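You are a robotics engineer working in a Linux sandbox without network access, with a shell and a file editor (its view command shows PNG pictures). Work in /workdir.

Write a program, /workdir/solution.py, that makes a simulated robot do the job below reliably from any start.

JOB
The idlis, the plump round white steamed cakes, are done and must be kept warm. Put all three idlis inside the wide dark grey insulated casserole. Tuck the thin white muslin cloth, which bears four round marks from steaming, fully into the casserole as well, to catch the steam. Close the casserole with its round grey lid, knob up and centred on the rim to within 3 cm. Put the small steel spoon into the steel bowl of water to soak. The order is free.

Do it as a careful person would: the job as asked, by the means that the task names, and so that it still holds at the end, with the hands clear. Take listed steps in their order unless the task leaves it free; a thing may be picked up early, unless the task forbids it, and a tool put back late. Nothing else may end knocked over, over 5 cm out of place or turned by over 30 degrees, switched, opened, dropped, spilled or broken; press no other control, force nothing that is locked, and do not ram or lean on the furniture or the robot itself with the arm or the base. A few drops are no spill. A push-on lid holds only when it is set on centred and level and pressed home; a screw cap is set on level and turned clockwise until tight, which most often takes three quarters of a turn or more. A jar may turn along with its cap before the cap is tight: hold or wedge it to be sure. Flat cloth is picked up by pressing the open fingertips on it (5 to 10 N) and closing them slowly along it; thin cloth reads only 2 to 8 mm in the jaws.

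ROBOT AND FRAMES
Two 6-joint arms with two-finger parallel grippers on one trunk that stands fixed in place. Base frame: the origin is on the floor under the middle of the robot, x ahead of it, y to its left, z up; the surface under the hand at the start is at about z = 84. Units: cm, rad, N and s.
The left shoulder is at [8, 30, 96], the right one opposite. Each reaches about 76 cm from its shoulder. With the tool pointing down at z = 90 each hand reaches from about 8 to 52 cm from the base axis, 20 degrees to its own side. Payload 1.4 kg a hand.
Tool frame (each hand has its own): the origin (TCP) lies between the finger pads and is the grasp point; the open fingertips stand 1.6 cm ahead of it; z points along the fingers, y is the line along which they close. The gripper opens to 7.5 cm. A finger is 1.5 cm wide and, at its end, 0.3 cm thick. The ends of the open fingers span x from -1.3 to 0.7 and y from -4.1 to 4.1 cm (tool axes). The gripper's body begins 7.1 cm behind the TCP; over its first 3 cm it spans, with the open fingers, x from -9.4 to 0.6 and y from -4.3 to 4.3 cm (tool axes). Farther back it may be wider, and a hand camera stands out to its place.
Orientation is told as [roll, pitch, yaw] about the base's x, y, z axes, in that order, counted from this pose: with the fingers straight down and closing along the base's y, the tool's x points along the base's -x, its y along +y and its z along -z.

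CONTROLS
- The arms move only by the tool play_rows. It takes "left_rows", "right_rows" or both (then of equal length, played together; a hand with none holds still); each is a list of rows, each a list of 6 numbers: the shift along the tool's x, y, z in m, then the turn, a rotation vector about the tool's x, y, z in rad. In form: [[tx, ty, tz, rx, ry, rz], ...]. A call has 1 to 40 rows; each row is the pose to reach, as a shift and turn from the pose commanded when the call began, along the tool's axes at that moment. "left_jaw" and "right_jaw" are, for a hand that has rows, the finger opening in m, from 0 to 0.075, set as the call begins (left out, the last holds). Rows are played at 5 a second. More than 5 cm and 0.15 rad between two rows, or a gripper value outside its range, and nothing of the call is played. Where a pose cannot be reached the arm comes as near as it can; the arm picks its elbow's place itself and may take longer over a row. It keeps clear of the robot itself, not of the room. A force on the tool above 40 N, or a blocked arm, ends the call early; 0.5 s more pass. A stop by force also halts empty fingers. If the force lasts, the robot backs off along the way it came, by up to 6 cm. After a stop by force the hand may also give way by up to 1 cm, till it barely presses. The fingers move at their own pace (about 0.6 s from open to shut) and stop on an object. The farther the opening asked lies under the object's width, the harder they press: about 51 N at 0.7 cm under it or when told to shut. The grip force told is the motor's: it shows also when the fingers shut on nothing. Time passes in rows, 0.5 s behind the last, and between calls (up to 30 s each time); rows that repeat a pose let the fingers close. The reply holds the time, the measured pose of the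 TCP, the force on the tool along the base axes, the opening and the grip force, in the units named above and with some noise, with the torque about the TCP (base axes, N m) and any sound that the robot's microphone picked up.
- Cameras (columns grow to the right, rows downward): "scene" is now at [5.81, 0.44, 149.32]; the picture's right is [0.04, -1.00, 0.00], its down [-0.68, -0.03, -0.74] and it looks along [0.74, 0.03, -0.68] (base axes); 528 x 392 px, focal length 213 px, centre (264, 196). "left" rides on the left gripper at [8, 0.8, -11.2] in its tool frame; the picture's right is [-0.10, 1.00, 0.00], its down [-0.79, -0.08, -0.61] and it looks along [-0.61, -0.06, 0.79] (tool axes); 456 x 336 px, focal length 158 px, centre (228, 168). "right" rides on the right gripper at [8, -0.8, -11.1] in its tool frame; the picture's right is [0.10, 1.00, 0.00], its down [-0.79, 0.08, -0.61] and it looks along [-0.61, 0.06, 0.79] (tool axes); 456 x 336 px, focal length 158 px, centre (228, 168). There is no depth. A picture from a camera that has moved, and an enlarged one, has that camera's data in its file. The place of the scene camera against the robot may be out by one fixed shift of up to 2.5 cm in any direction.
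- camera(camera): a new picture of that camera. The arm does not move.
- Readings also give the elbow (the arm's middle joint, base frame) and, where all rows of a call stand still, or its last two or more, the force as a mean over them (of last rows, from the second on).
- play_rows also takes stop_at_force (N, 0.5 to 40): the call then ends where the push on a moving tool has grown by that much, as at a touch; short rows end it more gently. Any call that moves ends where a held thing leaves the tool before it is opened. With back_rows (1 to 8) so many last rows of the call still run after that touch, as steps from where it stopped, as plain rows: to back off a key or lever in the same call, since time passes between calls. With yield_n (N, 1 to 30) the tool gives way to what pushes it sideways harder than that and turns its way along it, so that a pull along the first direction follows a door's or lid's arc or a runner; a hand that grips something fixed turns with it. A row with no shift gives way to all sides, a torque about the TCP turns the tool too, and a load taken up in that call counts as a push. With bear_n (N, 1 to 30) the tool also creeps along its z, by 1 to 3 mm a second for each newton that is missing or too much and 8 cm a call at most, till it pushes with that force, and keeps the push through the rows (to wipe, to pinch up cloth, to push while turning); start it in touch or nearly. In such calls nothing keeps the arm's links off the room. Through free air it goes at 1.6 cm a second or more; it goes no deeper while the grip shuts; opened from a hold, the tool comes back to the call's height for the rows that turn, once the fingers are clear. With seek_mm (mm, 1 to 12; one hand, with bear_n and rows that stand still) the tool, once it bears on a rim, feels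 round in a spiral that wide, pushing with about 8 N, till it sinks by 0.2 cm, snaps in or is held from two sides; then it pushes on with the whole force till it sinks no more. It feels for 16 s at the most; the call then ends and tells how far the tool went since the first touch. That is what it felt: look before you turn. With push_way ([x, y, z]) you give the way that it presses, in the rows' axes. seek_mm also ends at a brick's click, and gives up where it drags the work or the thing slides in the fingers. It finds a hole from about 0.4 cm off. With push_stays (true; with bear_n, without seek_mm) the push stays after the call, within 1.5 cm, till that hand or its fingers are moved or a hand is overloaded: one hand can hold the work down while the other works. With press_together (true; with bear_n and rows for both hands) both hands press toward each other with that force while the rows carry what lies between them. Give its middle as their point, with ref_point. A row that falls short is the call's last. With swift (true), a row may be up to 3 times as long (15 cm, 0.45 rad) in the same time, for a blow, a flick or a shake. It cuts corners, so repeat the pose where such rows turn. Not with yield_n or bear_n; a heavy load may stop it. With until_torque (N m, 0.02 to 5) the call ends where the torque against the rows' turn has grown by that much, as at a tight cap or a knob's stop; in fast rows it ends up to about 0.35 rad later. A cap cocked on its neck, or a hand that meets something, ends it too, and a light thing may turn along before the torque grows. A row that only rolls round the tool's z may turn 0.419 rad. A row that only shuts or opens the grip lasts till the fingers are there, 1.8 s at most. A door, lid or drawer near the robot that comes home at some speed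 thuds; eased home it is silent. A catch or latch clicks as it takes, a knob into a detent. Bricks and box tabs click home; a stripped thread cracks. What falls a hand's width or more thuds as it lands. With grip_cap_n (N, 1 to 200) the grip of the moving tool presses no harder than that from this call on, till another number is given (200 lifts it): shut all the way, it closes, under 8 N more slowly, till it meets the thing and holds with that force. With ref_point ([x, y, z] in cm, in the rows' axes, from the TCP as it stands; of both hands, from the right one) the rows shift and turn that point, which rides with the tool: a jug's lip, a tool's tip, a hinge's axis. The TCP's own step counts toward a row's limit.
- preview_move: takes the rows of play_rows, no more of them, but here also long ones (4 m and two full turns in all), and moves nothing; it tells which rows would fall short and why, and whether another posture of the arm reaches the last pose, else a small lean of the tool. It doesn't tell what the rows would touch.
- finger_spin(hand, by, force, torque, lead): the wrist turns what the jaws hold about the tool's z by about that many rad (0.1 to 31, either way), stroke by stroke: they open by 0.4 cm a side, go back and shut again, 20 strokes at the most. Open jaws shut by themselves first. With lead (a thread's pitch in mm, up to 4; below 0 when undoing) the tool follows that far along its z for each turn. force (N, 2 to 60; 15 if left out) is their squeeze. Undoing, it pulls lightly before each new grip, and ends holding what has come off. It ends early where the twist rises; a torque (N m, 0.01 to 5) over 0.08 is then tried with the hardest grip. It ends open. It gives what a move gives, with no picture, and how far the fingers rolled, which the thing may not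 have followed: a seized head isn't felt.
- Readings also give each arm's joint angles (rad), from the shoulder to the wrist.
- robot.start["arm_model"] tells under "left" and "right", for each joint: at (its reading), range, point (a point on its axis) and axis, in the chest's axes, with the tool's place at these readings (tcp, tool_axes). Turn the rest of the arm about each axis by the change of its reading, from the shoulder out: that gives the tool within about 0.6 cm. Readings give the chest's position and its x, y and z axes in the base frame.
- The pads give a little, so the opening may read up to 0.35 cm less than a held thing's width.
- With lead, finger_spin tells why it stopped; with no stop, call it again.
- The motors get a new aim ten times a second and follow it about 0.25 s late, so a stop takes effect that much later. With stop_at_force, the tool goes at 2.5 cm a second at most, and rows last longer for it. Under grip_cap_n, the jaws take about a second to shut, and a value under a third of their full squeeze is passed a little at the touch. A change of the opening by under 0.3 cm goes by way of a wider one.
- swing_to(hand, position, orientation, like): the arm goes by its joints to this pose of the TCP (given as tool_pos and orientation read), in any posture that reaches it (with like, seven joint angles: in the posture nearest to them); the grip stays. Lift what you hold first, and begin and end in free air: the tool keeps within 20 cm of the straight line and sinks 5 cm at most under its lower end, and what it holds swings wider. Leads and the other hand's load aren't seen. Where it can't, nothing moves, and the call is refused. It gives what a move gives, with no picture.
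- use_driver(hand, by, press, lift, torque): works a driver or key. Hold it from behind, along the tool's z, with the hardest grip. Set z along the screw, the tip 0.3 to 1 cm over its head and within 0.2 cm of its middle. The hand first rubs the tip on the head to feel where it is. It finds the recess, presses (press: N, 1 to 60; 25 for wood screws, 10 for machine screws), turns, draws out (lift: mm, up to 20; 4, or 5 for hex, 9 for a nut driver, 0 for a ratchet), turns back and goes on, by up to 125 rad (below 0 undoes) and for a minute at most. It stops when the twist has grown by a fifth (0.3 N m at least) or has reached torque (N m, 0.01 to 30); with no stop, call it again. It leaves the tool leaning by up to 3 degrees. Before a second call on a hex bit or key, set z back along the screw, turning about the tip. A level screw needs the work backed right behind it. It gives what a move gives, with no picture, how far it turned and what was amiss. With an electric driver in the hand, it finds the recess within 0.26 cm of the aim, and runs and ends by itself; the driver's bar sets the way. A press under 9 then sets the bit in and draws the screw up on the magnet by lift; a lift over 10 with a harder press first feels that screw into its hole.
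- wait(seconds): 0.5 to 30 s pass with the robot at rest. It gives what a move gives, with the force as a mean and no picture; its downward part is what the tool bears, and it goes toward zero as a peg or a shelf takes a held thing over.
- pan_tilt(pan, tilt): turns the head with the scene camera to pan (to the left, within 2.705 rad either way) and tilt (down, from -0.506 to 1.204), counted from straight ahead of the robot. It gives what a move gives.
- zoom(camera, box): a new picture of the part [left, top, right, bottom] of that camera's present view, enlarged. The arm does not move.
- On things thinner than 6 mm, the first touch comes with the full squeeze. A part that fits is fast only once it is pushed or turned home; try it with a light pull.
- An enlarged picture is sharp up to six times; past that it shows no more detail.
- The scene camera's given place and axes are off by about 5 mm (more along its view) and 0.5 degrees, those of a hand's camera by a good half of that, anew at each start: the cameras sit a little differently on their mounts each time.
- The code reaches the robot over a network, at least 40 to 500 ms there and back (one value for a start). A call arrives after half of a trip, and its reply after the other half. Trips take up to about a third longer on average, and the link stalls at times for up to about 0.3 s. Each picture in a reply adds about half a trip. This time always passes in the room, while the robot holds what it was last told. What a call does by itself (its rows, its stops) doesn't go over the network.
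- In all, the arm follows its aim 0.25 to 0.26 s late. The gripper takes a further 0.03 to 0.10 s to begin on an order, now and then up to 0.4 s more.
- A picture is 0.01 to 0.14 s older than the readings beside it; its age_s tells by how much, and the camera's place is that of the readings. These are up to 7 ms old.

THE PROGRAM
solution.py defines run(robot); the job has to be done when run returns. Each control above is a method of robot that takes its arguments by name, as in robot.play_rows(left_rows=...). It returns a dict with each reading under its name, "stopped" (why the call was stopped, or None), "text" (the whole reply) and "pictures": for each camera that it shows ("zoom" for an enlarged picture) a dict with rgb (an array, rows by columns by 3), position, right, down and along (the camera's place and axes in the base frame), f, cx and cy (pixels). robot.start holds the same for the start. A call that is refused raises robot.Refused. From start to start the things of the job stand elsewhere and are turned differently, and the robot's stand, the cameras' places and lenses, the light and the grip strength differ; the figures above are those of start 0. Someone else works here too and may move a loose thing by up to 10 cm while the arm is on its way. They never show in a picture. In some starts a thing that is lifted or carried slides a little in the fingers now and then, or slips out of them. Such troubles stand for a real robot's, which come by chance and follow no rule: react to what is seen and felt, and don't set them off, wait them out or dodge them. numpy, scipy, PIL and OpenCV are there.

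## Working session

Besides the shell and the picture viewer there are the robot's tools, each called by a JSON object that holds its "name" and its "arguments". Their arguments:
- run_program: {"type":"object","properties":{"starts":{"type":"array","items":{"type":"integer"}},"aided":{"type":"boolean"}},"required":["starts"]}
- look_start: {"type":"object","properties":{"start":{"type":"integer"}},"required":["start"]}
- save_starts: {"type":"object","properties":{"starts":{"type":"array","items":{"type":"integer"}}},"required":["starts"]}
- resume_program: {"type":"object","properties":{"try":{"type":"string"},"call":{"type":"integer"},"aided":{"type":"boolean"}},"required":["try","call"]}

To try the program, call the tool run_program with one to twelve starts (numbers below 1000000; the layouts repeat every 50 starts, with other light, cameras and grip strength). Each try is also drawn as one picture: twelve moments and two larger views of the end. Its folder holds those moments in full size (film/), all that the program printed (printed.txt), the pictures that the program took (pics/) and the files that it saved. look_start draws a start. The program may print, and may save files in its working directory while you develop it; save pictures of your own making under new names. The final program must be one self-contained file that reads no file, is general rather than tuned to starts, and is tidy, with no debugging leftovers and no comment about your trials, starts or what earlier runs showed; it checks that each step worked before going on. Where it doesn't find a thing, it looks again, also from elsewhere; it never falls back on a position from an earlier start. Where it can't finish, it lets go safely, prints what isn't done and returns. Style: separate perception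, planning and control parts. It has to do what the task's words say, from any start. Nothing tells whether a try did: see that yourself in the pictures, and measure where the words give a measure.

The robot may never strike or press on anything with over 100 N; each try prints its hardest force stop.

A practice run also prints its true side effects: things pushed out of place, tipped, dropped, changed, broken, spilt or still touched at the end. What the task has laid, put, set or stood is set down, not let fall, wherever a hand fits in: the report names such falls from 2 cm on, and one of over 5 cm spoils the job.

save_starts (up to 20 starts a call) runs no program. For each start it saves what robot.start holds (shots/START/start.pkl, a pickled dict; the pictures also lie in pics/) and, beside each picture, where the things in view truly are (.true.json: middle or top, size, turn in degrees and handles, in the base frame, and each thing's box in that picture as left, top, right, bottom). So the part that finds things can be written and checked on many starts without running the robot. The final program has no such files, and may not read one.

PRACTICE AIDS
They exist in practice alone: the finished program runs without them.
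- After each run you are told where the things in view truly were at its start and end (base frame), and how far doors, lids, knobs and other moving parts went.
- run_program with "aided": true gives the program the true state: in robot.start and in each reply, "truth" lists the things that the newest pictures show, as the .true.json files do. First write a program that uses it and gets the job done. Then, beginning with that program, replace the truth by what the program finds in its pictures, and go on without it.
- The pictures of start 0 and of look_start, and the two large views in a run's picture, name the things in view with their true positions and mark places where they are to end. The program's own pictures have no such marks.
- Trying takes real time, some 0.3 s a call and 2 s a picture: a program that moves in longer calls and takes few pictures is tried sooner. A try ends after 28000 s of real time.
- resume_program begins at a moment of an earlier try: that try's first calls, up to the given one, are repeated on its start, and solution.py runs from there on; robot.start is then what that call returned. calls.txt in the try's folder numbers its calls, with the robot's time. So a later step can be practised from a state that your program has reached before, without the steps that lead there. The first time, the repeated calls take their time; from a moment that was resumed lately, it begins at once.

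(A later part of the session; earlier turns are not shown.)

```bash
cd /workdir/dev; sed -n 265,330p p2_perception.py; cat p3_planning.py
```

```text
    angles = np.linspace(0, 2 * np.pi, 48, endpoint=False)
    points = np.asarray(centre)[:2] + direction(angles)[:, None] * np.linspace(inner, outer, 6)[None, :, None]
    colours, seen = view.sample(at_height(points, z))
    return colours[seen] if seen.mean() > 0.3 else np.full((1, 3), np.nan)


def ring_candidates(view, near, span, z, radius, count=4):
    top = Overhead.around(view, near, span + radius + 1, z, 0.2)
    score = top.ring_match(radius) * (apart(top.points, near) < span)
    return top.peaks(score, 2.0, count)


def fit_lip(view, centre):
    """The casserole's bright outer lip, told from the seat just inside it by its size."""
    radii = np.arange(11.5, 17.0, 0.04)
    angles, colours, seen = radial_profiles(view, centre, CASSEROLE_TOP_Z, radii)
    ridge = np.tanh(bright_line(colours) / 0.01) * seen[:, None]
    steps = np.arange(-1.6, 1.61, 0.08)
    options = np.stack(np.meshgrid(steps, steps, CASSEROLE_LIP + np.arange(-0.1, 0.51, 0.1)), -1).reshape(-1, 3)
    index = np.round((options[:, 2:] + options[:, :2] @ direction(angles).T - radii[0]) / 0.04).astype(int)
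    best = options[ridge[np.arange(len(angles)), np.clip(index, 0, len(radii) - 1)].sum(1).argmax()]
    return fit_circle(view, centre + best[:2], CASSEROLE_TOP_Z, best[2], 0.35, bright_line)


def find_casserole(view, near, span, least=0.6):
    for centre, score in ring_candidates(view, near, span, CASSEROLE_TOP_Z, CASSEROLE_LIP, 1):
        centre, radius, support = fit_lip(view, centre)
        DEBUG.append(('cas', np.round(centre, 1), round(score, 2), np.round(radius, 2), round(support, 2)))
        if score > least and support > 0.8 * least:
            return centre
    return None


def find_bowl(view, near, span):
    for centre, score in ring_candidates(view, near, span, BOWL_TOP_Z, BOWL_RADIUS, 3):
        centre, radius, support = fit_circle(view, centre, BOWL_TOP_Z, BOWL_RADIUS, 0.7, darkening)
        DEBUG.append(('bowl', round(score, 2), np.round(radius, 2), round(support, 2)))
        if score > 0.45 and support > 0.5:
            return centre
    return None


def find_knob(view, near, span, foot_z=COUNTER_Z):
    """The middle of a level lid whose edge rests at foot_z, from its pale knob and its outline."""
    z = foot_z + LID_HEIGHT
    outline = Overhead.around(view, near, span + LID_RADIUS + 1, foot_z + LID_EDGE_HEIGHT, 0.2)
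    rim = ndimage.maximum_filter(outline.ring_match(LID_RADIUS), 7)
    found = []
    for centre, score in ring_candidates(view, near, span, z, KNOB_RADIUS, 12):
        index = np.round((centre - outline.origin) / outline.cell).astype(int)
        found.append((score + rim[tuple(index)], score, centre))
    for total, score, centre in sorted(found, key=lambda f: -f[0])[:2]:
        centre, radius, support = fit_circle(view, centre, z, KNOB_RADIUS, 0.6, darkening)
        DEBUG.append(('knob', round(score, 2), round(total - score, 2), np.round(radius, 2), round(support, 2)))
        if score > 0.5 and total - score > 0.2 and support > 0.5:
            return centre
    return None


@dataclass
class Idli:
    centre: np.ndarray
    outline: np.ndarray


def trace_idli(view, centre, z):


# --------------------------------------------------------------------------- planning

def tool_axes(heading, tilt, roll=0.0, swing=0.0):
    """Fingers leaning by tilt toward heading and by swing to its left, then rolled about their own line."""
    heading, tilt, roll, swing = np.broadcast_arrays(heading, tilt, roll, swing)
    lean = rotation(np.multiply.outer(-tilt, [0.0, 1.0, 0.0])) @ rotation(np.multiply.outer(swing, [1.0, 0.0, 0.0]))
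    return turn_z(heading) @ lean @ turn_z(roll) @ TOOL_DOWN


def wrist_angles(heading, axes):
    """Tilt, roll and swing of tool axes: the inverse of tool_axes."""
    local = turn_z(-np.asarray(heading)) @ axes @ TOOL_DOWN
    tilt = np.arctan2(-local[..., 0, 2], local[..., 2, 2])
    swing = np.arcsin(np.clip(-local[..., 1, 2], -1, 1))
    return tilt, np.arctan2(local[..., 1, 0], local[..., 1, 1]), swing


def transform(position, axes, points):
    """Tool points in the base frame, for one pose or an array of poses."""
    return np.asarray(position)[..., None, :] + np.asarray(points) @ np.swapaxes(axes, -1, -2)


def combinations(*ranges):
    return [grid.ravel() for grid in np.meshgrid(*ranges, indexing="ij")]


class Reach:
    """What one arm can reach, and how its true pose differs from the pose that its motors tell."""

    def __init__(self, start, side):
        model = start["arm_model"][side]
        points = np.array(model["point"]) + start["chest position"]
        tool = np.array(model["tool_axes"]).T
        at, self.limits = np.array(model["at"]), np.array(model["range"])
        self.base = points[0][:2]
        self.shoulder = np.array([apart(points[1], self.base), points[1][2]])
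        wrist = points[6] + tool[:, 2] * ((points[5] - points[6]) @ tool[:, 2])
        self.wrist = tool.T @ (wrist - model["tcp"] - start["chest position"])
        links = np.array([points[3] - points[1], points[4] - points[3], wrist - points[4]])
        self.upper, self.fore, self.link = np.linalg.norm(links, axis=1)
        rise = np.arctan2(links[:, 2], links[:, :2] @ unit(wrist[:2] - self.base))
        self.shoulder_zero, self.pitch_zero = at[1] + rise[0], at[4] - rise[1] + rise[2]
        self.offset, self.lean = np.zeros(3), np.eye(3)

    def heading(self, position):
        d = np.asarray(position)[..., :2] - self.base
        return np.arctan2(d[..., 1], d[..., 0])

    def radius(self, position):
        return apart(position, self.base)

    def place(self, heading, radius, z):
        return at_height(self.base + np.asarray(radius)[..., None] * direction(heading), z)

    def learn(self, told, true):
        frame = turn_z(self.heading(told[0]))
        self.offset, self.lean = true[0] - told[0], frame.T @ true[1] @ told[1].T @ frame

    def to_true(self, position, axes):
        frame = turn_z(self.heading(position))
        return position + self.offset, frame @ self.lean @ np.swapaxes(frame, -1, -2) @ axes

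    def to_told(self, position, axes):
        frame = turn_z(self.heading(position - self.offset))
        return position - self.offset, frame @ self.lean.T @ np.swapaxes(frame, -1, -2) @ axes

    def slack(self, position, axes):
        """How far the joint nearest to a stop is from it at a true pose; below 0 the pose is out of reach."""
        position, axes = self.to_told(position, axes)
        wrist = position + axes @ self.wrist
        tilt, roll, swing = wrist_angles(self.heading(wrist), axes)
        out = self.radius(wrist) - self.link * np.sin(tilt) - self.shoulder[0]
        up = wrist[..., 2] + self.link * np.cos(tilt) - self.shoulder[1]
        span = np.hypot(out, up)
        bend = np.arccos(np.clip((span ** 2 - self.upper ** 2 - self.fore ** 2) / (2 * self.upper * self.fore), -1, 1))
        upper = np.arctan2(up, out) + np.arctan2(self.fore * np.sin(bend), self.upper + self.fore * np.cos(bend))
        pitch = self.pitch_zero + upper - bend - tilt + np.pi / 2
        return np.min([0.12 * (self.upper + self.fore - 0.25 - span), 2.5 - bend, 1.3 - np.abs(swing),
                       self.shoulder_zero - upper - self.limits[1][0], self.limits[4][1] - np.abs(pitch),
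                       self.limits[6][1] - np.abs(roll)], axis=0)

    def least_tilt(self, position, tilt=0.0, roll=0.0, swing=0.0, slack=0.06):
        """For each position, the least tilt from the given one upward at which it is within reach."""
        position = np.atleast_2d(position)
        tilts = np.broadcast_to(tilt, len(position))[:, None] + np.radians(np.arange(0, 76, 2.0))
        parts = [np.repeat(np.broadcast_to(v, len(position)), tilts.shape[1]) for v in (self.heading(position), roll, swing)]
        axes = tool_axes(parts[0], tilts.ravel(), parts[1], parts[2])
        room = np.minimum(self.slack(np.repeat(position, tilts.shape[1], axis=0), axes), slack).reshape(tilts.shape)
        return tilts[np.arange(len(position)), room.argmax(1)]

    def eased(self, position, axes, slack=0.06):
        """The pose with its fingers tilted outward just enough to be within reach."""
        if self.slack(position, axes) >= slack:
            return position, axes
        tilt, roll, swing = wrist_angles(self.heading(position), axes)
        return position, tool_axes(self.heading(position), self.least_tilt(position, tilt, roll, swing, slack)[0], roll, swing)

    def upright(self, position, tilt=0.0, roll=0.0, slack=0.12):
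        """The pose at this position with the fingers as steep as they can be."""
        position = np.asarray(position, float)
        return position, tool_axes(self.heading(position), self.least_tilt(position, tilt, roll, 0.0, slack)[0], roll)


def hand_spheres(opening):
    """Spheres (x, y, z, radius in tool axes) that cover the hand. The first TIPS of them are the fingertips."""
    half = opening / 2
    finger = [(-0.3, 0.15, 1.1, 0.5), (-0.4, 0.2, 0.0, 0.7), (-0.3, 0.5, -1.6, 0.9), (-2.2, 0.4, -1.6, 0.8),
              (-0.4, 1.0, -3.2, 1.1), (-4.0, 0.8, -3.2, 1.0), (-0.5, 1.3, -5.0, 1.2), (-3.2, 1.3, -5.0, 1.2),
              (-6.0, 1.3, -5.0, 1.2), (-8.6, 1.3, -5.0, 1.2), (-0.5, 1.3, -6.6, 1.2), (-8.4, 1.3, -6.6, 1.2)]
    spheres = [(x, side * (half + y), z, r) for x, y, z, r in finger for side in (-1, 1)]
    spheres += [(x, y, -8.3, 1.7) for x in (-7.8, -4.4, -1.0) for y in (-2.8, 0.0, 2.8)]
    spheres += [(-4.4, 0, -12.0, 3.4), (-4.4, 0, -16.6, 4.6), (-4.4, 0, -24.0, 5.0)]
    spheres += [(1.0, 0, -12.0, 0.9), (3.0, 0, -12.0, 0.9), (5.0, 0, -12.0, 0.9), (6.5, 0, -12.0, 0.9), (8.5, 0, -12.0, 1.8)]
    return np.array(spheres, float)


TIPS = 4
TIP_CORNERS = np.array([[-1.0, 0.0, 1.6], [0.65, 0.0, 1.6]])


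def lowest_tip(axes, opening):
    """How far below the TCP the lowest corner of the fingertips is."""
    corners = np.r_[TIP_CORNERS + [0, opening / 2 + 0.2, 0], TIP_CORNERS - [0, opening / 2 + 0.2, 0]]
    return -(axes[..., 2, :] @ corners.T).min(-1)


class Obstacles:
    """The counter and upright tubes standing on it: (centre, inner radius, outer radius, top)."""

    def __init__(self, tubes):
        self.tubes = tubes

    def distance(self, points, counter=True):
        nearest = points[..., 2] - COUNTER_Z if counter else np.full(points.shape[:-1], np.inf)
        for centre, inner, outer, top in self.tubes:
            radial = apart(points, centre)
            across = np.maximum(inner - radial, radial - outer) if inner > 0 else radial - outer
            above = points[..., 2] - top
            outside = np.hypot(np.maximum(across, 0), np.maximum(above, 0))
            nearest = np.minimum(nearest, outside + np.minimum(np.maximum(across, above), 0))
        return nearest

    def clearance(self, position, axes, spheres):
        return (self.distance(transform(position, axes, spheres[:, :3])) - spheres[:, 3]).min(-1)

    def working_clearance(self, position, axes, opening):
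        """Like clearance for the bare hand, but the fingertips may touch what they stand on."""
        spheres = hand_spheres(opening)
        walls = Obstacles([tube for tube in self.tubes if tube[3] > CASSEROLE_FLOOR_Z])
        tips = walls.distance(transform(position, axes, spheres[:TIPS, :3]), counter=False) - spheres[:TIPS, 3]
        return np.minimum(tips.min(-1), self.clearance(position, axes, spheres[TIPS:]))


def obstacles_in(scene, without=None):
    """The scene's obstacles, leaving out one idli, the "lid" or just its "knob"."""
    tubes = [(idli.centre, 0, apart(idli.outline, idli.centre).max(), COUNTER_Z + 2 * IDLI_HALF_HEIGHT)
             for idli in scene.idlis if idli is not without]
    if scene.casserole is not None:
        tubes += [(scene.casserole, CASSEROLE_INNER, CASSEROLE_RADIUS, CASSEROLE_TOP_Z),
                  (scene.casserole, 0, CASSEROLE_RADIUS, CASSEROLE_FLOOR_Z)]
        tubes += [(scene.casserole + spot, 0, IDLI_RADIUS - 0.6, CASSEROLE_FLOOR_Z + 2 * IDLI_HALF_HEIGHT)
                  for spot in scene.stowed]
    if scene.lid is not None and without != "lid":
        tubes += [(scene.lid, 0, LID_RADIUS, scene.lid_foot + 1.8), (scene.lid, 0, 9.0, scene.lid_foot + 3.2)]
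        if without != "knob":
            tubes.append((scene.lid, 0, KNOB_RADIUS, scene.lid_foot + LID_HEIGHT))
    if scene.bowl is not None:
        tubes += [(scene.bowl, BOWL_FLOOR_RADIUS + 0.2, BOWL_RADIUS, COUNTER_Z + 2.5),
                  (scene.bowl, BOWL_RADIUS - 1.0, BOWL_RADIUS + 0.1, BOWL_TOP_Z)]
    return Obstacles(tubes)


def sweep(reach, start, goal, height=0.0, pull=0.0):
    """A path that rises to a height, swings about the shoulder, drawn in by pull, and sinks to the goal.

    On the way the fingers tilt outward as far as reach demands.
    """
    ends = np.array([start[0], goal[0]])
    headings, radii = reach.heading(ends), reach.radius(ends)
    angles = np.array([wrist_angles(h, pose[1]) for h, pose in zip(headings, (start, goal))])
    rises = np.maximum(height - ends[:, 2], 0.0)
    count = int(max(np.linalg.norm(ends[1] - ends[0]) / 1.5, np.abs(angles[1] - angles[0]).max() / 0.06, 2)) + 1
    up, down = (np.linspace(0, 1, int(rise) + 2)[:-1] for rise in rises)
    share = np.r_[np.zeros(len(up)), np.linspace(0, 1, count), np.ones(len(down))]
    tops = ends[:, 2] + rises
    z = np.r_[ends[0, 2] + up * rises[0], np.linspace(*tops, count), ends[1, 2] + down[::-1] * rises[1]]
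    heading = headings[0] + share * (headings[1] - headings[0])
    positions = reach.place(heading, radii[0] + share * (radii[1] - radii[0]) - pull * np.sin(np.pi * share), z)
    tilt, roll, swing = (angles[0] + share[:, None] * (angles[1] - angles[0])).T
    extra = reach.least_tilt(positions, tilt, roll, swing, 0.04) - tilt
    extra = ndimage.uniform_filter1d(ndimage.maximum_filter1d(extra, 3, mode="nearest"), 3, mode="nearest")
    extra[[0, -1]] = 0.0
    return positions, tool_axes(heading, tilt + extra, roll, swing)


def plan_path(reach, obstacles, start, goal, spheres, margin=2.0, lowest=0.0):
    """The lowest sweep from start to goal that keeps the spheres off the obstacles."""
    ends = [obstacles.clearance(*pose, spheres) for pose in (start, goal)]
    floor = max(start[0][2], goal[0][2], lowest)
    wide = abs(reach.heading(start[0]) - reach.heading(goal[0])) > 1.1
    inward = 0.35 * wide * abs(reach.radius(start[0]) - reach.radius(goal[0]))
    best = None
    for pull in (inward, inward + 6, inward + 12):
        for extra in (0, 2, 4, 6, 8, 10, 12, 15, 18, 22):
            positions, axes = sweep(reach, start, goal, floor + extra, pull)
            wanted = np.minimum.reduce([np.full(len(positions), margin)] + [
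                end + 0.12 * np.linalg.norm(positions - pose[0], axis=1) - 0.3 for end, pose in zip(ends, (start, goal))])
            lack = max((wanted - obstacles.clearance(positions, axes, spheres)).max(), 0.0)
            lack += 20 * max(-reach.slack(positions, axes)[1:-1].min(), 0.0)
            if lack == 0:
< truncated lines 279-280 >
...lack < best[0]:
                best = lack, positions, axes
    DEBUG.append(('path lack', best[0]))
    if best[0] > 0.7 * margin:
        raise Trouble("there is no free path for the hand")
    return best[1:]


def shortfall(value, wanted):
    return np.maximum(wanted - value, 0.0)


def cheapest(cost, usable, what):
    if not usable.any():
        raise Trouble(f"the hand finds no way to {what}")
    return np.where(usable, cost, np.inf).argmin()


IDLI_HOVER, IDLI_GRIP = 3.4, 4.0


def idli_pinch(idli, axes):
    """TCP positions at which open fingers with these axes stand evenly on either side of an idli, and its width there."""
    across = unit(axes[..., :2, 1])
    spread = (idli.outline - idli.centre) @ np.swapaxes(np.atleast_2d(across), -1, -2)
    low, high = spread.min(0).reshape(across.shape[:-1]), spread.max(0).reshape(across.shape[:-1])
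    z = COUNTER_Z + 0.3 + lowest_tip(axes, JAW_OPEN)
    depth = (COUNTER_Z + IDLI_HALF_HEIGHT - z + 0.45 * axes[..., 2, 0]) / axes[..., 2, 2]
    pad = -0.45 * axes[..., :2, 0] + depth[..., None] * axes[..., :2, 2]
    return at_height(idli.centre + across * ((low + high) / 2)[..., None] - pad, z), high - low


def plan_idli_grasp(reach, obstacles, idli):
    """A grasp across the narrow side of an idli."""
    heading, tilt = combinations(np.radians(np.arange(0, 360, 5)), np.radians(np.arange(-20, 46, 2.5)))
    axes = tool_axes(heading, tilt)
    positions, width = idli_pinch(idli, axes)
    slack = np.minimum(reach.slack(positions, axes), reach.slack(positions + IDLI_HOVER * UP, axes))
    room = np.minimum.reduce([obstacles.working_clearance(positions + lift * UP, axes, JAW_OPEN) for lift in (0, 2, 4)])
    _, roll, swing = wrist_angles(reach.heading(positions), axes)
    cost = (4 * shortfall(7.0, width) + 6 * shortfall(7.3, width) + 2 * tilt ** 2 + 0.25 * np.abs(roll)
            + 6 * shortfall(slack, 0.15) + 1.5 * shortfall(room, 1.5) ** 2)
    best = cheapest(cost, (slack > 0.01) & (room > 0.2), "grasp an idli")
    DEBUG.append(('idli grasp', 'w', width[best].round(2), 'min', width.min().round(2), 'tilt', np.degrees(tilt[best]).round(), 'roll', np.degrees(roll[best]).round(), 'slack', slack[best].round(2), 'room', room[best].round(1)))
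    return positions[best], axes[best]


@dataclass
class Held:
    """A flat thing in the fingers: its middle and its upward normal in tool axes."""
    middle: np.ndarray
    normal: np.ndarray

    def disc(self, radius, thickness):
        first = unit(np.cross(self.normal, [0.0, 1.0, 0.0]))
        ring = direction(np.linspace(0, 2 * np.pi, 16, endpoint=False)) @ np.array([first, np.cross(self.normal, first)])
        return np.c_[self.middle + (radius - thickness) * ring, np.full(16, thickness)]


def plan_idli_setdown(reach, obstacles, casserole, held, taken, remaining):
    """A pose that sets the held idli on the casserole's floor and leaves room for the remaining ones."""
    turn, bearing, out, tilt, swing = combinations(
        np.radians(np.arange(-110, 111, 10)), np.radians(np.arange(0, 360, 15)), [0.0, 3.0, 5.0, 6.5],
        np.radians([-5, 0, 5, 10, 15, 20, 25]), np.radians([-10, 0, 10]))
    spots = casserole + out[:, None] * direction(bearing + reach.heading(casserole))
    axes = tool_axes(reach.heading(spots), tilt, turn, swing)
    slope = np.arccos(np.clip(axes[:, 2] @ held.normal, -1, 1))
    lift = np.hypot(IDLI_HALF_HEIGHT * np.cos(slope), IDLI_RADIUS * np.sin(slope))
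    positions = at_height(spots, CASSEROLE_FLOOR_Z + lift) - axes @ held.middle
    positions[:, 2] = np.maximum(positions[:, 2], CASSEROLE_FLOOR_Z + 0.2 + lowest_tip(axes, JAW_OPEN))
    slack = reach.slack(positions, axes)
    keep = (slack > 0.02) & (slope < 0.8)
    spots, axes, slope, positions, slack, out = (v[keep] for v in (spots, axes, slope, positions, slack, out))
    room = np.minimum.reduce([obstacles.working_clearance(positions + rise * UP, axes, JAW_OPEN) for rise in (0, 3)])
    cost = 3 * slope ** 2 + 6 * shortfall(slack, 0.12) + 2 * shortfall(room, 1.6) ** 2
    for other in taken:
        cost += 0.6 * shortfall(apart(spots, other), 8.8) ** 2
    if remaining:
        cost += 0.3 * shortfall(out, 5.0)
        cost += 0.03 * remaining * np.abs(reach.radius(spots) - reach.radius(casserole) - 2.0)
    best = cheapest(cost, room > 0.3, "set an idli down in the casserole")
    DEBUG.append(('idli put', (spots[best] - casserole).round(1), 'slope', np.degrees(slope[best]).round(), np.degrees(wrist_angles(reach.heading(positions[best]), axes[best])).round(), 'slack', slack[best].round(2), 'room', room[best].round(1), 'cost', cost[best].round(2)))
    return positions[best], axes[best]


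CLOTH_OPENING = 6.0


def depth_within(patch, points):
    """How far inside the outline of a patch of points each of the given points lies."""
    faces = ConvexHull(patch).equations
    return -(np.asarray(points)[..., :2] @ faces[:, :2].T + faces[:, 2]).max(-1)


def pinch_depth(cloth, position, axes):
    """How far inside the cloth's outline both open fingertips come down."""
    tips = TIP_CORNERS[1] + np.outer([-0.5, 0.5], [0.0, CLOTH_OPENING, 0.0])
    return depth_within(cloth, transform(position, axes, tips)).min(-1)


def plan_cloth_pinch(reach, obstacles, cloth):
    """A pose with both fingertips on the cloth, as near its middle and as steep as reach allows."""
    spots = cloth[::max(len(cloth) // 250, 1)]
    index, turn, tilt = combinations(np.arange(len(spots)), np.radians([-75, -50, -30, -15, 0, 15, 30, 50, 75]),
                                     np.radians(np.arange(0, 48, 4)))
    spots = spots[index]
    axes = tool_axes(reach.heading(spots) + turn, tilt)
    positions = at_height(spots, COUNTER_Z + 0.1) - axes @ TIP_CORNERS[1]
    slack = np.minimum(reach.slack(positions, axes), reach.slack(positions + 2 * UP, axes))
    spots, axes, positions, slack, tilt, turn = (v[slack > 0.02] for v in (spots, axes, positions, slack, tilt, turn))
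    inside = pinch_depth(cloth, positions, axes)
    room = np.minimum.reduce([obstacles.working_clearance(positions + rise * UP, axes, CLOTH_OPENING) for rise in (0, 4)])
    cost = (0.25 * apart(spots, cloth.mean(0)) + shortfall(inside, 3.0) ** 2 + 4 * tilt ** 2 + 0.3 * np.abs(turn)
            + 6 * shortfall(slack, 0.15) + 1.5 * shortfall(room, 1.5) ** 2)
    best = cheapest(cost, (room > 0.3) & (inside > -0.5), "pinch the cloth")
    DEBUG.append(('cloth pinch', spots[best], 'from middle', apart(spots[best], cloth.mean(0)), 'inside', inside[best], 'tilt', np.degrees(tilt[best]), np.degrees(turn[best]), 'slack', slack[best], 'room', room[best]))
    return positions[best], axes[best]


def within_reach(reach, position, steepest=1.05):
    """The upright pose at a position, or as little nearer to the shoulder as it takes to reach one."""
    heading, radii = reach.heading(position), reach.radius(position) - np.arange(0.0, 30.0)
    positions = reach.place(heading, radii, position[2])
    return reach.upright(positions[np.argmax(reach.slack(positions, tool_axes(heading, steepest)) > 0.1)], 0.3, slack=0.1)


def plan_cloth_lift(reach, cloth, pinch, lid):
    """Poses that lift the cloth clear. An edge that lies at the lid may be caught under it and is pulled upward."""
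    height = min(CASSEROLE_TOP_Z + apart(cloth, pinch).max() + 1.0, 116.0)
    spot = pinch[:2]
    if lid is not None and apart(cloth, lid).min() < LID_RADIUS + 3.0:
        spot = lid + LID_RADIUS * unit(cloth[apart(cloth, lid) < LID_RADIUS + 3.0].mean(0) - lid)
    taut = max(apart(spot, pinch), 6.0)
    way = [at_height(0.6 * pinch[:2] + 0.4 * spot, COUNTER_Z + 0.6 * taut + 2), at_height(spot, COUNTER_Z + taut + 1),
           at_height(spot, COUNTER_Z + taut + 6), at_height(spot, height)]
    return [within_reach(reach, position) for position in way]


def plan_cloth_laying(reach, casserole, height):
    """Poses that let the hanging cloth down on one side of the casserole and lay it across the idlis."""
    across = direction(reach.heading(casserole) + np.pi / 2)
    way = [(2.5, height), (2.5, CASSEROLE_TOP_Z + 7.0), (-3.0, CASSEROLE_FLOOR_Z + 5.6)]
    return [reach.upright(at_height(casserole + side * across, z), 0.1, slack=0.1) for side, z in way]


KNOB_GRIP = np.array([-0.3, 0.0, 0.1])
KNOB_GRIP_HEIGHT = LID_HEIGHT - 0.35


def knob_pose(centre, foot_z, axes):
    """The pose with these axes that has the knob of a level lid between the pads."""
    return at_height(centre, foot_z + KNOB_GRIP_HEIGHT) - axes @ KNOB_GRIP, axes


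def plan_knob_grasp(reach, obstacles, lid, foot_z, casserole):
    """A grasp on the knob whose tilt also serves to carry the lid over the rim and set it on level."""
    turn, tilt = combinations(np.radians(np.arange(-45, 46, 15)), np.radians(np.arange(10, 68, 2)))
    positions, axes = knob_pose(lid, foot_z, tool_axes(reach.heading(lid) + turn, tilt))
    seated, seated_axes = knob_pose(casserole, CASSEROLE_SEAT_Z, tool_axes(reach.heading(casserole) + turn, tilt))
    slack = np.minimum.reduce([reach.slack(positions, axes), reach.slack(positions + 3 * UP, axes),
                               reach.slack(seated, seated_axes), reach.slack(seated + 4 * UP, seated_axes)])
    carried = reach.slack(at_height(positions, seated[:, 2] + 3), axes)
    room = obstacles.working_clearance(positions, axes, JAW_OPEN)
    cost = tilt + 0.3 * np.abs(turn) + 10 * shortfall(slack, 0.15) + 1.5 * shortfall(carried, 0.05) + shortfall(room, 1.0)
    best = cheapest(cost, (slack > 0.01) & (room > 0.0), "grasp the lid")
    DEBUG.append(('knob grasp tilt', np.degrees(tilt[best]), np.degrees(turn[best]), 'slack', slack[best], 'carried', carried[best], 'room', room[best]))
    return positions[best], axes[best]


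def lid_spheres(position, axes, lid, foot_z):
    """Spheres in tool axes along the edge of a lid that is grasped at this pose."""
    edge = at_height(lid + (LID_RADIUS - 0.5) * direction(np.linspace(0, 2 * np.pi, 48, endpoint=False)), foot_z + 0.5)
    return np.c_[(edge - position) @ axes, np.full(48, 0.5)]


SPOON_OPENING, SPOON_RELEASE = 3.2, 2.4


def spoon_points():
    """Points along the spoon's underside in its own axes: toward the head, across, up from the counter."""
    handle = [[s, 0.0, np.interp(s, SPOON_STATIONS, SPOON_HEIGHTS) - 0.2] for s in np.arange(-9.4, 3.5, 0.8)]
    return np.array(handle + [[6.3, 0.0, 0.0], [8.0, 0.0, 0.3], [9.45, 0.0, 0.9]] + [
        [s, side * half, 1.1] for s, half in ((4.6, 1.7), (6.2, 1.95), (8.0, 1.5)) for side in (-1, 1)])


def spoon_grasps(spoon, station, heading, lean, bank):
    """Poses that close on the handle at a station, leaning along the spoon and banked about it."""
    axes = tool_axes(heading, 0.0, 0.0, bank) @ rotation(np.multiply.outer(-lean, [0.0, 1.0, 0.0]))
    handle = at_height(spoon.centre + np.multiply.outer(station, direction(spoon.heading)),
                       COUNTER_Z + np.interp(station, SPOON_STATIONS, SPOON_HEIGHTS) - 0.1)
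    z = COUNTER_Z + 0.1 + lowest_tip(axes, SPOON_OPENING)
    depth = (handle[..., 2] - z + 0.25 * axes[..., 2, 0]) / axes[..., 2, 2]
    return handle + 0.25 * axes[..., 0] - depth[..., None] * axes[..., 2], axes


def in_spoon_axes(spoon, position, axes):
    frame = turn_z(spoon.heading)
    return (position - at_height(spoon.centre, COUNTER_Z)) @ frame, frame.T @ axes


def spoon_rests(bowl):
    """Poses of the spoon with its head at the bowl's floor and its handle over the rim, and what each costs."""
    heading, slope, bank = combinations(np.radians(np.arange(0, 360, 10)), np.radians([30, 33, 36, 40]),
                                        np.radians(np.arange(-70, 71, 10)))
    axes = (turn_z(heading) @ rotation(np.multiply.outer(slope, [0.0, 1.0, 0.0]))
            @ rotation(np.multiply.outer(bank, [1.0, 0.0, 0.0])))
    tip = axes @ [SPOON_LENGTH / 2, 0.0, 0.9]
    lowest = (axes[:, 2] @ spoon_points().T).min(1)
    origins = at_height(bowl + (BOWL_FLOOR_RADIUS - 0.9) * direction(heading) - tip[:, :2], BOWL_FLOOR_Z + 0.3 - lowest)
    return origins, axes, 0.6 * bank ** 2 + 4 * (slope - slope.min())


def spoon_setdowns(reach, obstacles, rests, grip):
    """The best pose to lay the spoon in the bowl for a grip given in spoon axes, and its cost."""
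    origins, frames, cost = rests
    positions, axes = origins + frames @ grip[0], frames @ grip[1]
    slack = reach.slack(positions, axes)
    keep = slack > 0.02
    if not keep.any():
        return None, np.inf
    positions, axes, cost, slack = (v[keep] for v in (positions, axes, cost, slack))
    spheres = hand_spheres(SPOON_RELEASE)
    room = np.minimum(obstacles.clearance(positions, axes, spheres), obstacles.clearance(positions - 2 * axes[..., 2], axes, spheres))
    raised = reach.slack(positions + 6 * UP - 3 * axes[..., 2], axes)
    cost = cost + 8 * shortfall(slack, 0.15) + 3 * shortfall(raised, 0.05) + 1.5 * shortfall(room, 1.4) ** 2
    cost = np.where(room > 0.2, cost, np.inf)
    best = cost.argmin()
    spoon_setdowns.info = (np.flatnonzero(keep)[best], slack[best], room[best], raised[best])
    return (positions[best], axes[best]), cost[best]


def plan_spoon_setdown(reach, obstacles, bowl, grip):
    pose, cost = spoon_setdowns(reach, obstacles, spoon_rests(bowl), grip)
    if not np.isfinite(cost):
        raise Trouble("the hand finds no way to lay the spoon in the bowl")
    return pose


def plan_spoon_grasp(reach, obstacles, spoon, bowl):
    """Station, heading, lean and bank of a grasp from which the spoon can also be laid in the bowl."""
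    station, flip, lean, bank = combinations([-3.0, -1.5, 0.0], [0.0, np.pi], np.radians(np.arange(-40, 41, 10)),
                                             np.radians(np.arange(-24, 25, 6)))
    heading = spoon.heading + flip
    positions, axes = spoon_grasps(spoon, station, heading, lean, bank)
    slack = np.minimum(reach.slack(positions, axes), reach.slack(positions + 3 * UP, axes))
    room = obstacles.working_clearance(positions, axes, SPOON_OPENING)
    cost = 0.6 * lean ** 2 + (10 - station) * bank ** 2 + 6 * shortfall(slack, 0.15) + 1.5 * shortfall(room, 1.5) ** 2
    cost[(slack < 0.01) | (room < 0.3)] = np.inf
    rests, total = spoon_rests(bowl), np.full(len(cost), np.inf)
    for i in np.argsort(cost):
        if cost[i] < total.min():
            total[i] = cost[i] + spoon_setdowns(reach, obstacles, rests, in_spoon_axes(spoon, positions[i], axes[i]))[1]
    best = cheapest(total, np.isfinite(total), "carry the spoon to the bowl")
    spoon_setdowns(reach, obstacles, rests, in_spoon_axes(spoon, positions[best], axes[best]))
    k = spoon_setdowns.info[0]
    DEBUG.append(('spoon grasp st', station[best], 'lean', np.degrees(lean[best]).round(), 'bank', np.degrees(bank[best]).round(), 'slack', slack[best], 'room', room[best], 'cost', cost[best], total[best], '| rest slope', [30, 33, 36, 40][k // 15 % 4], 'bank', -70 + 10 * (k % 15), np.round(spoon_setdowns.info[1:], 2)))
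    return station[best], heading[best], lean[best], bank[best]
```

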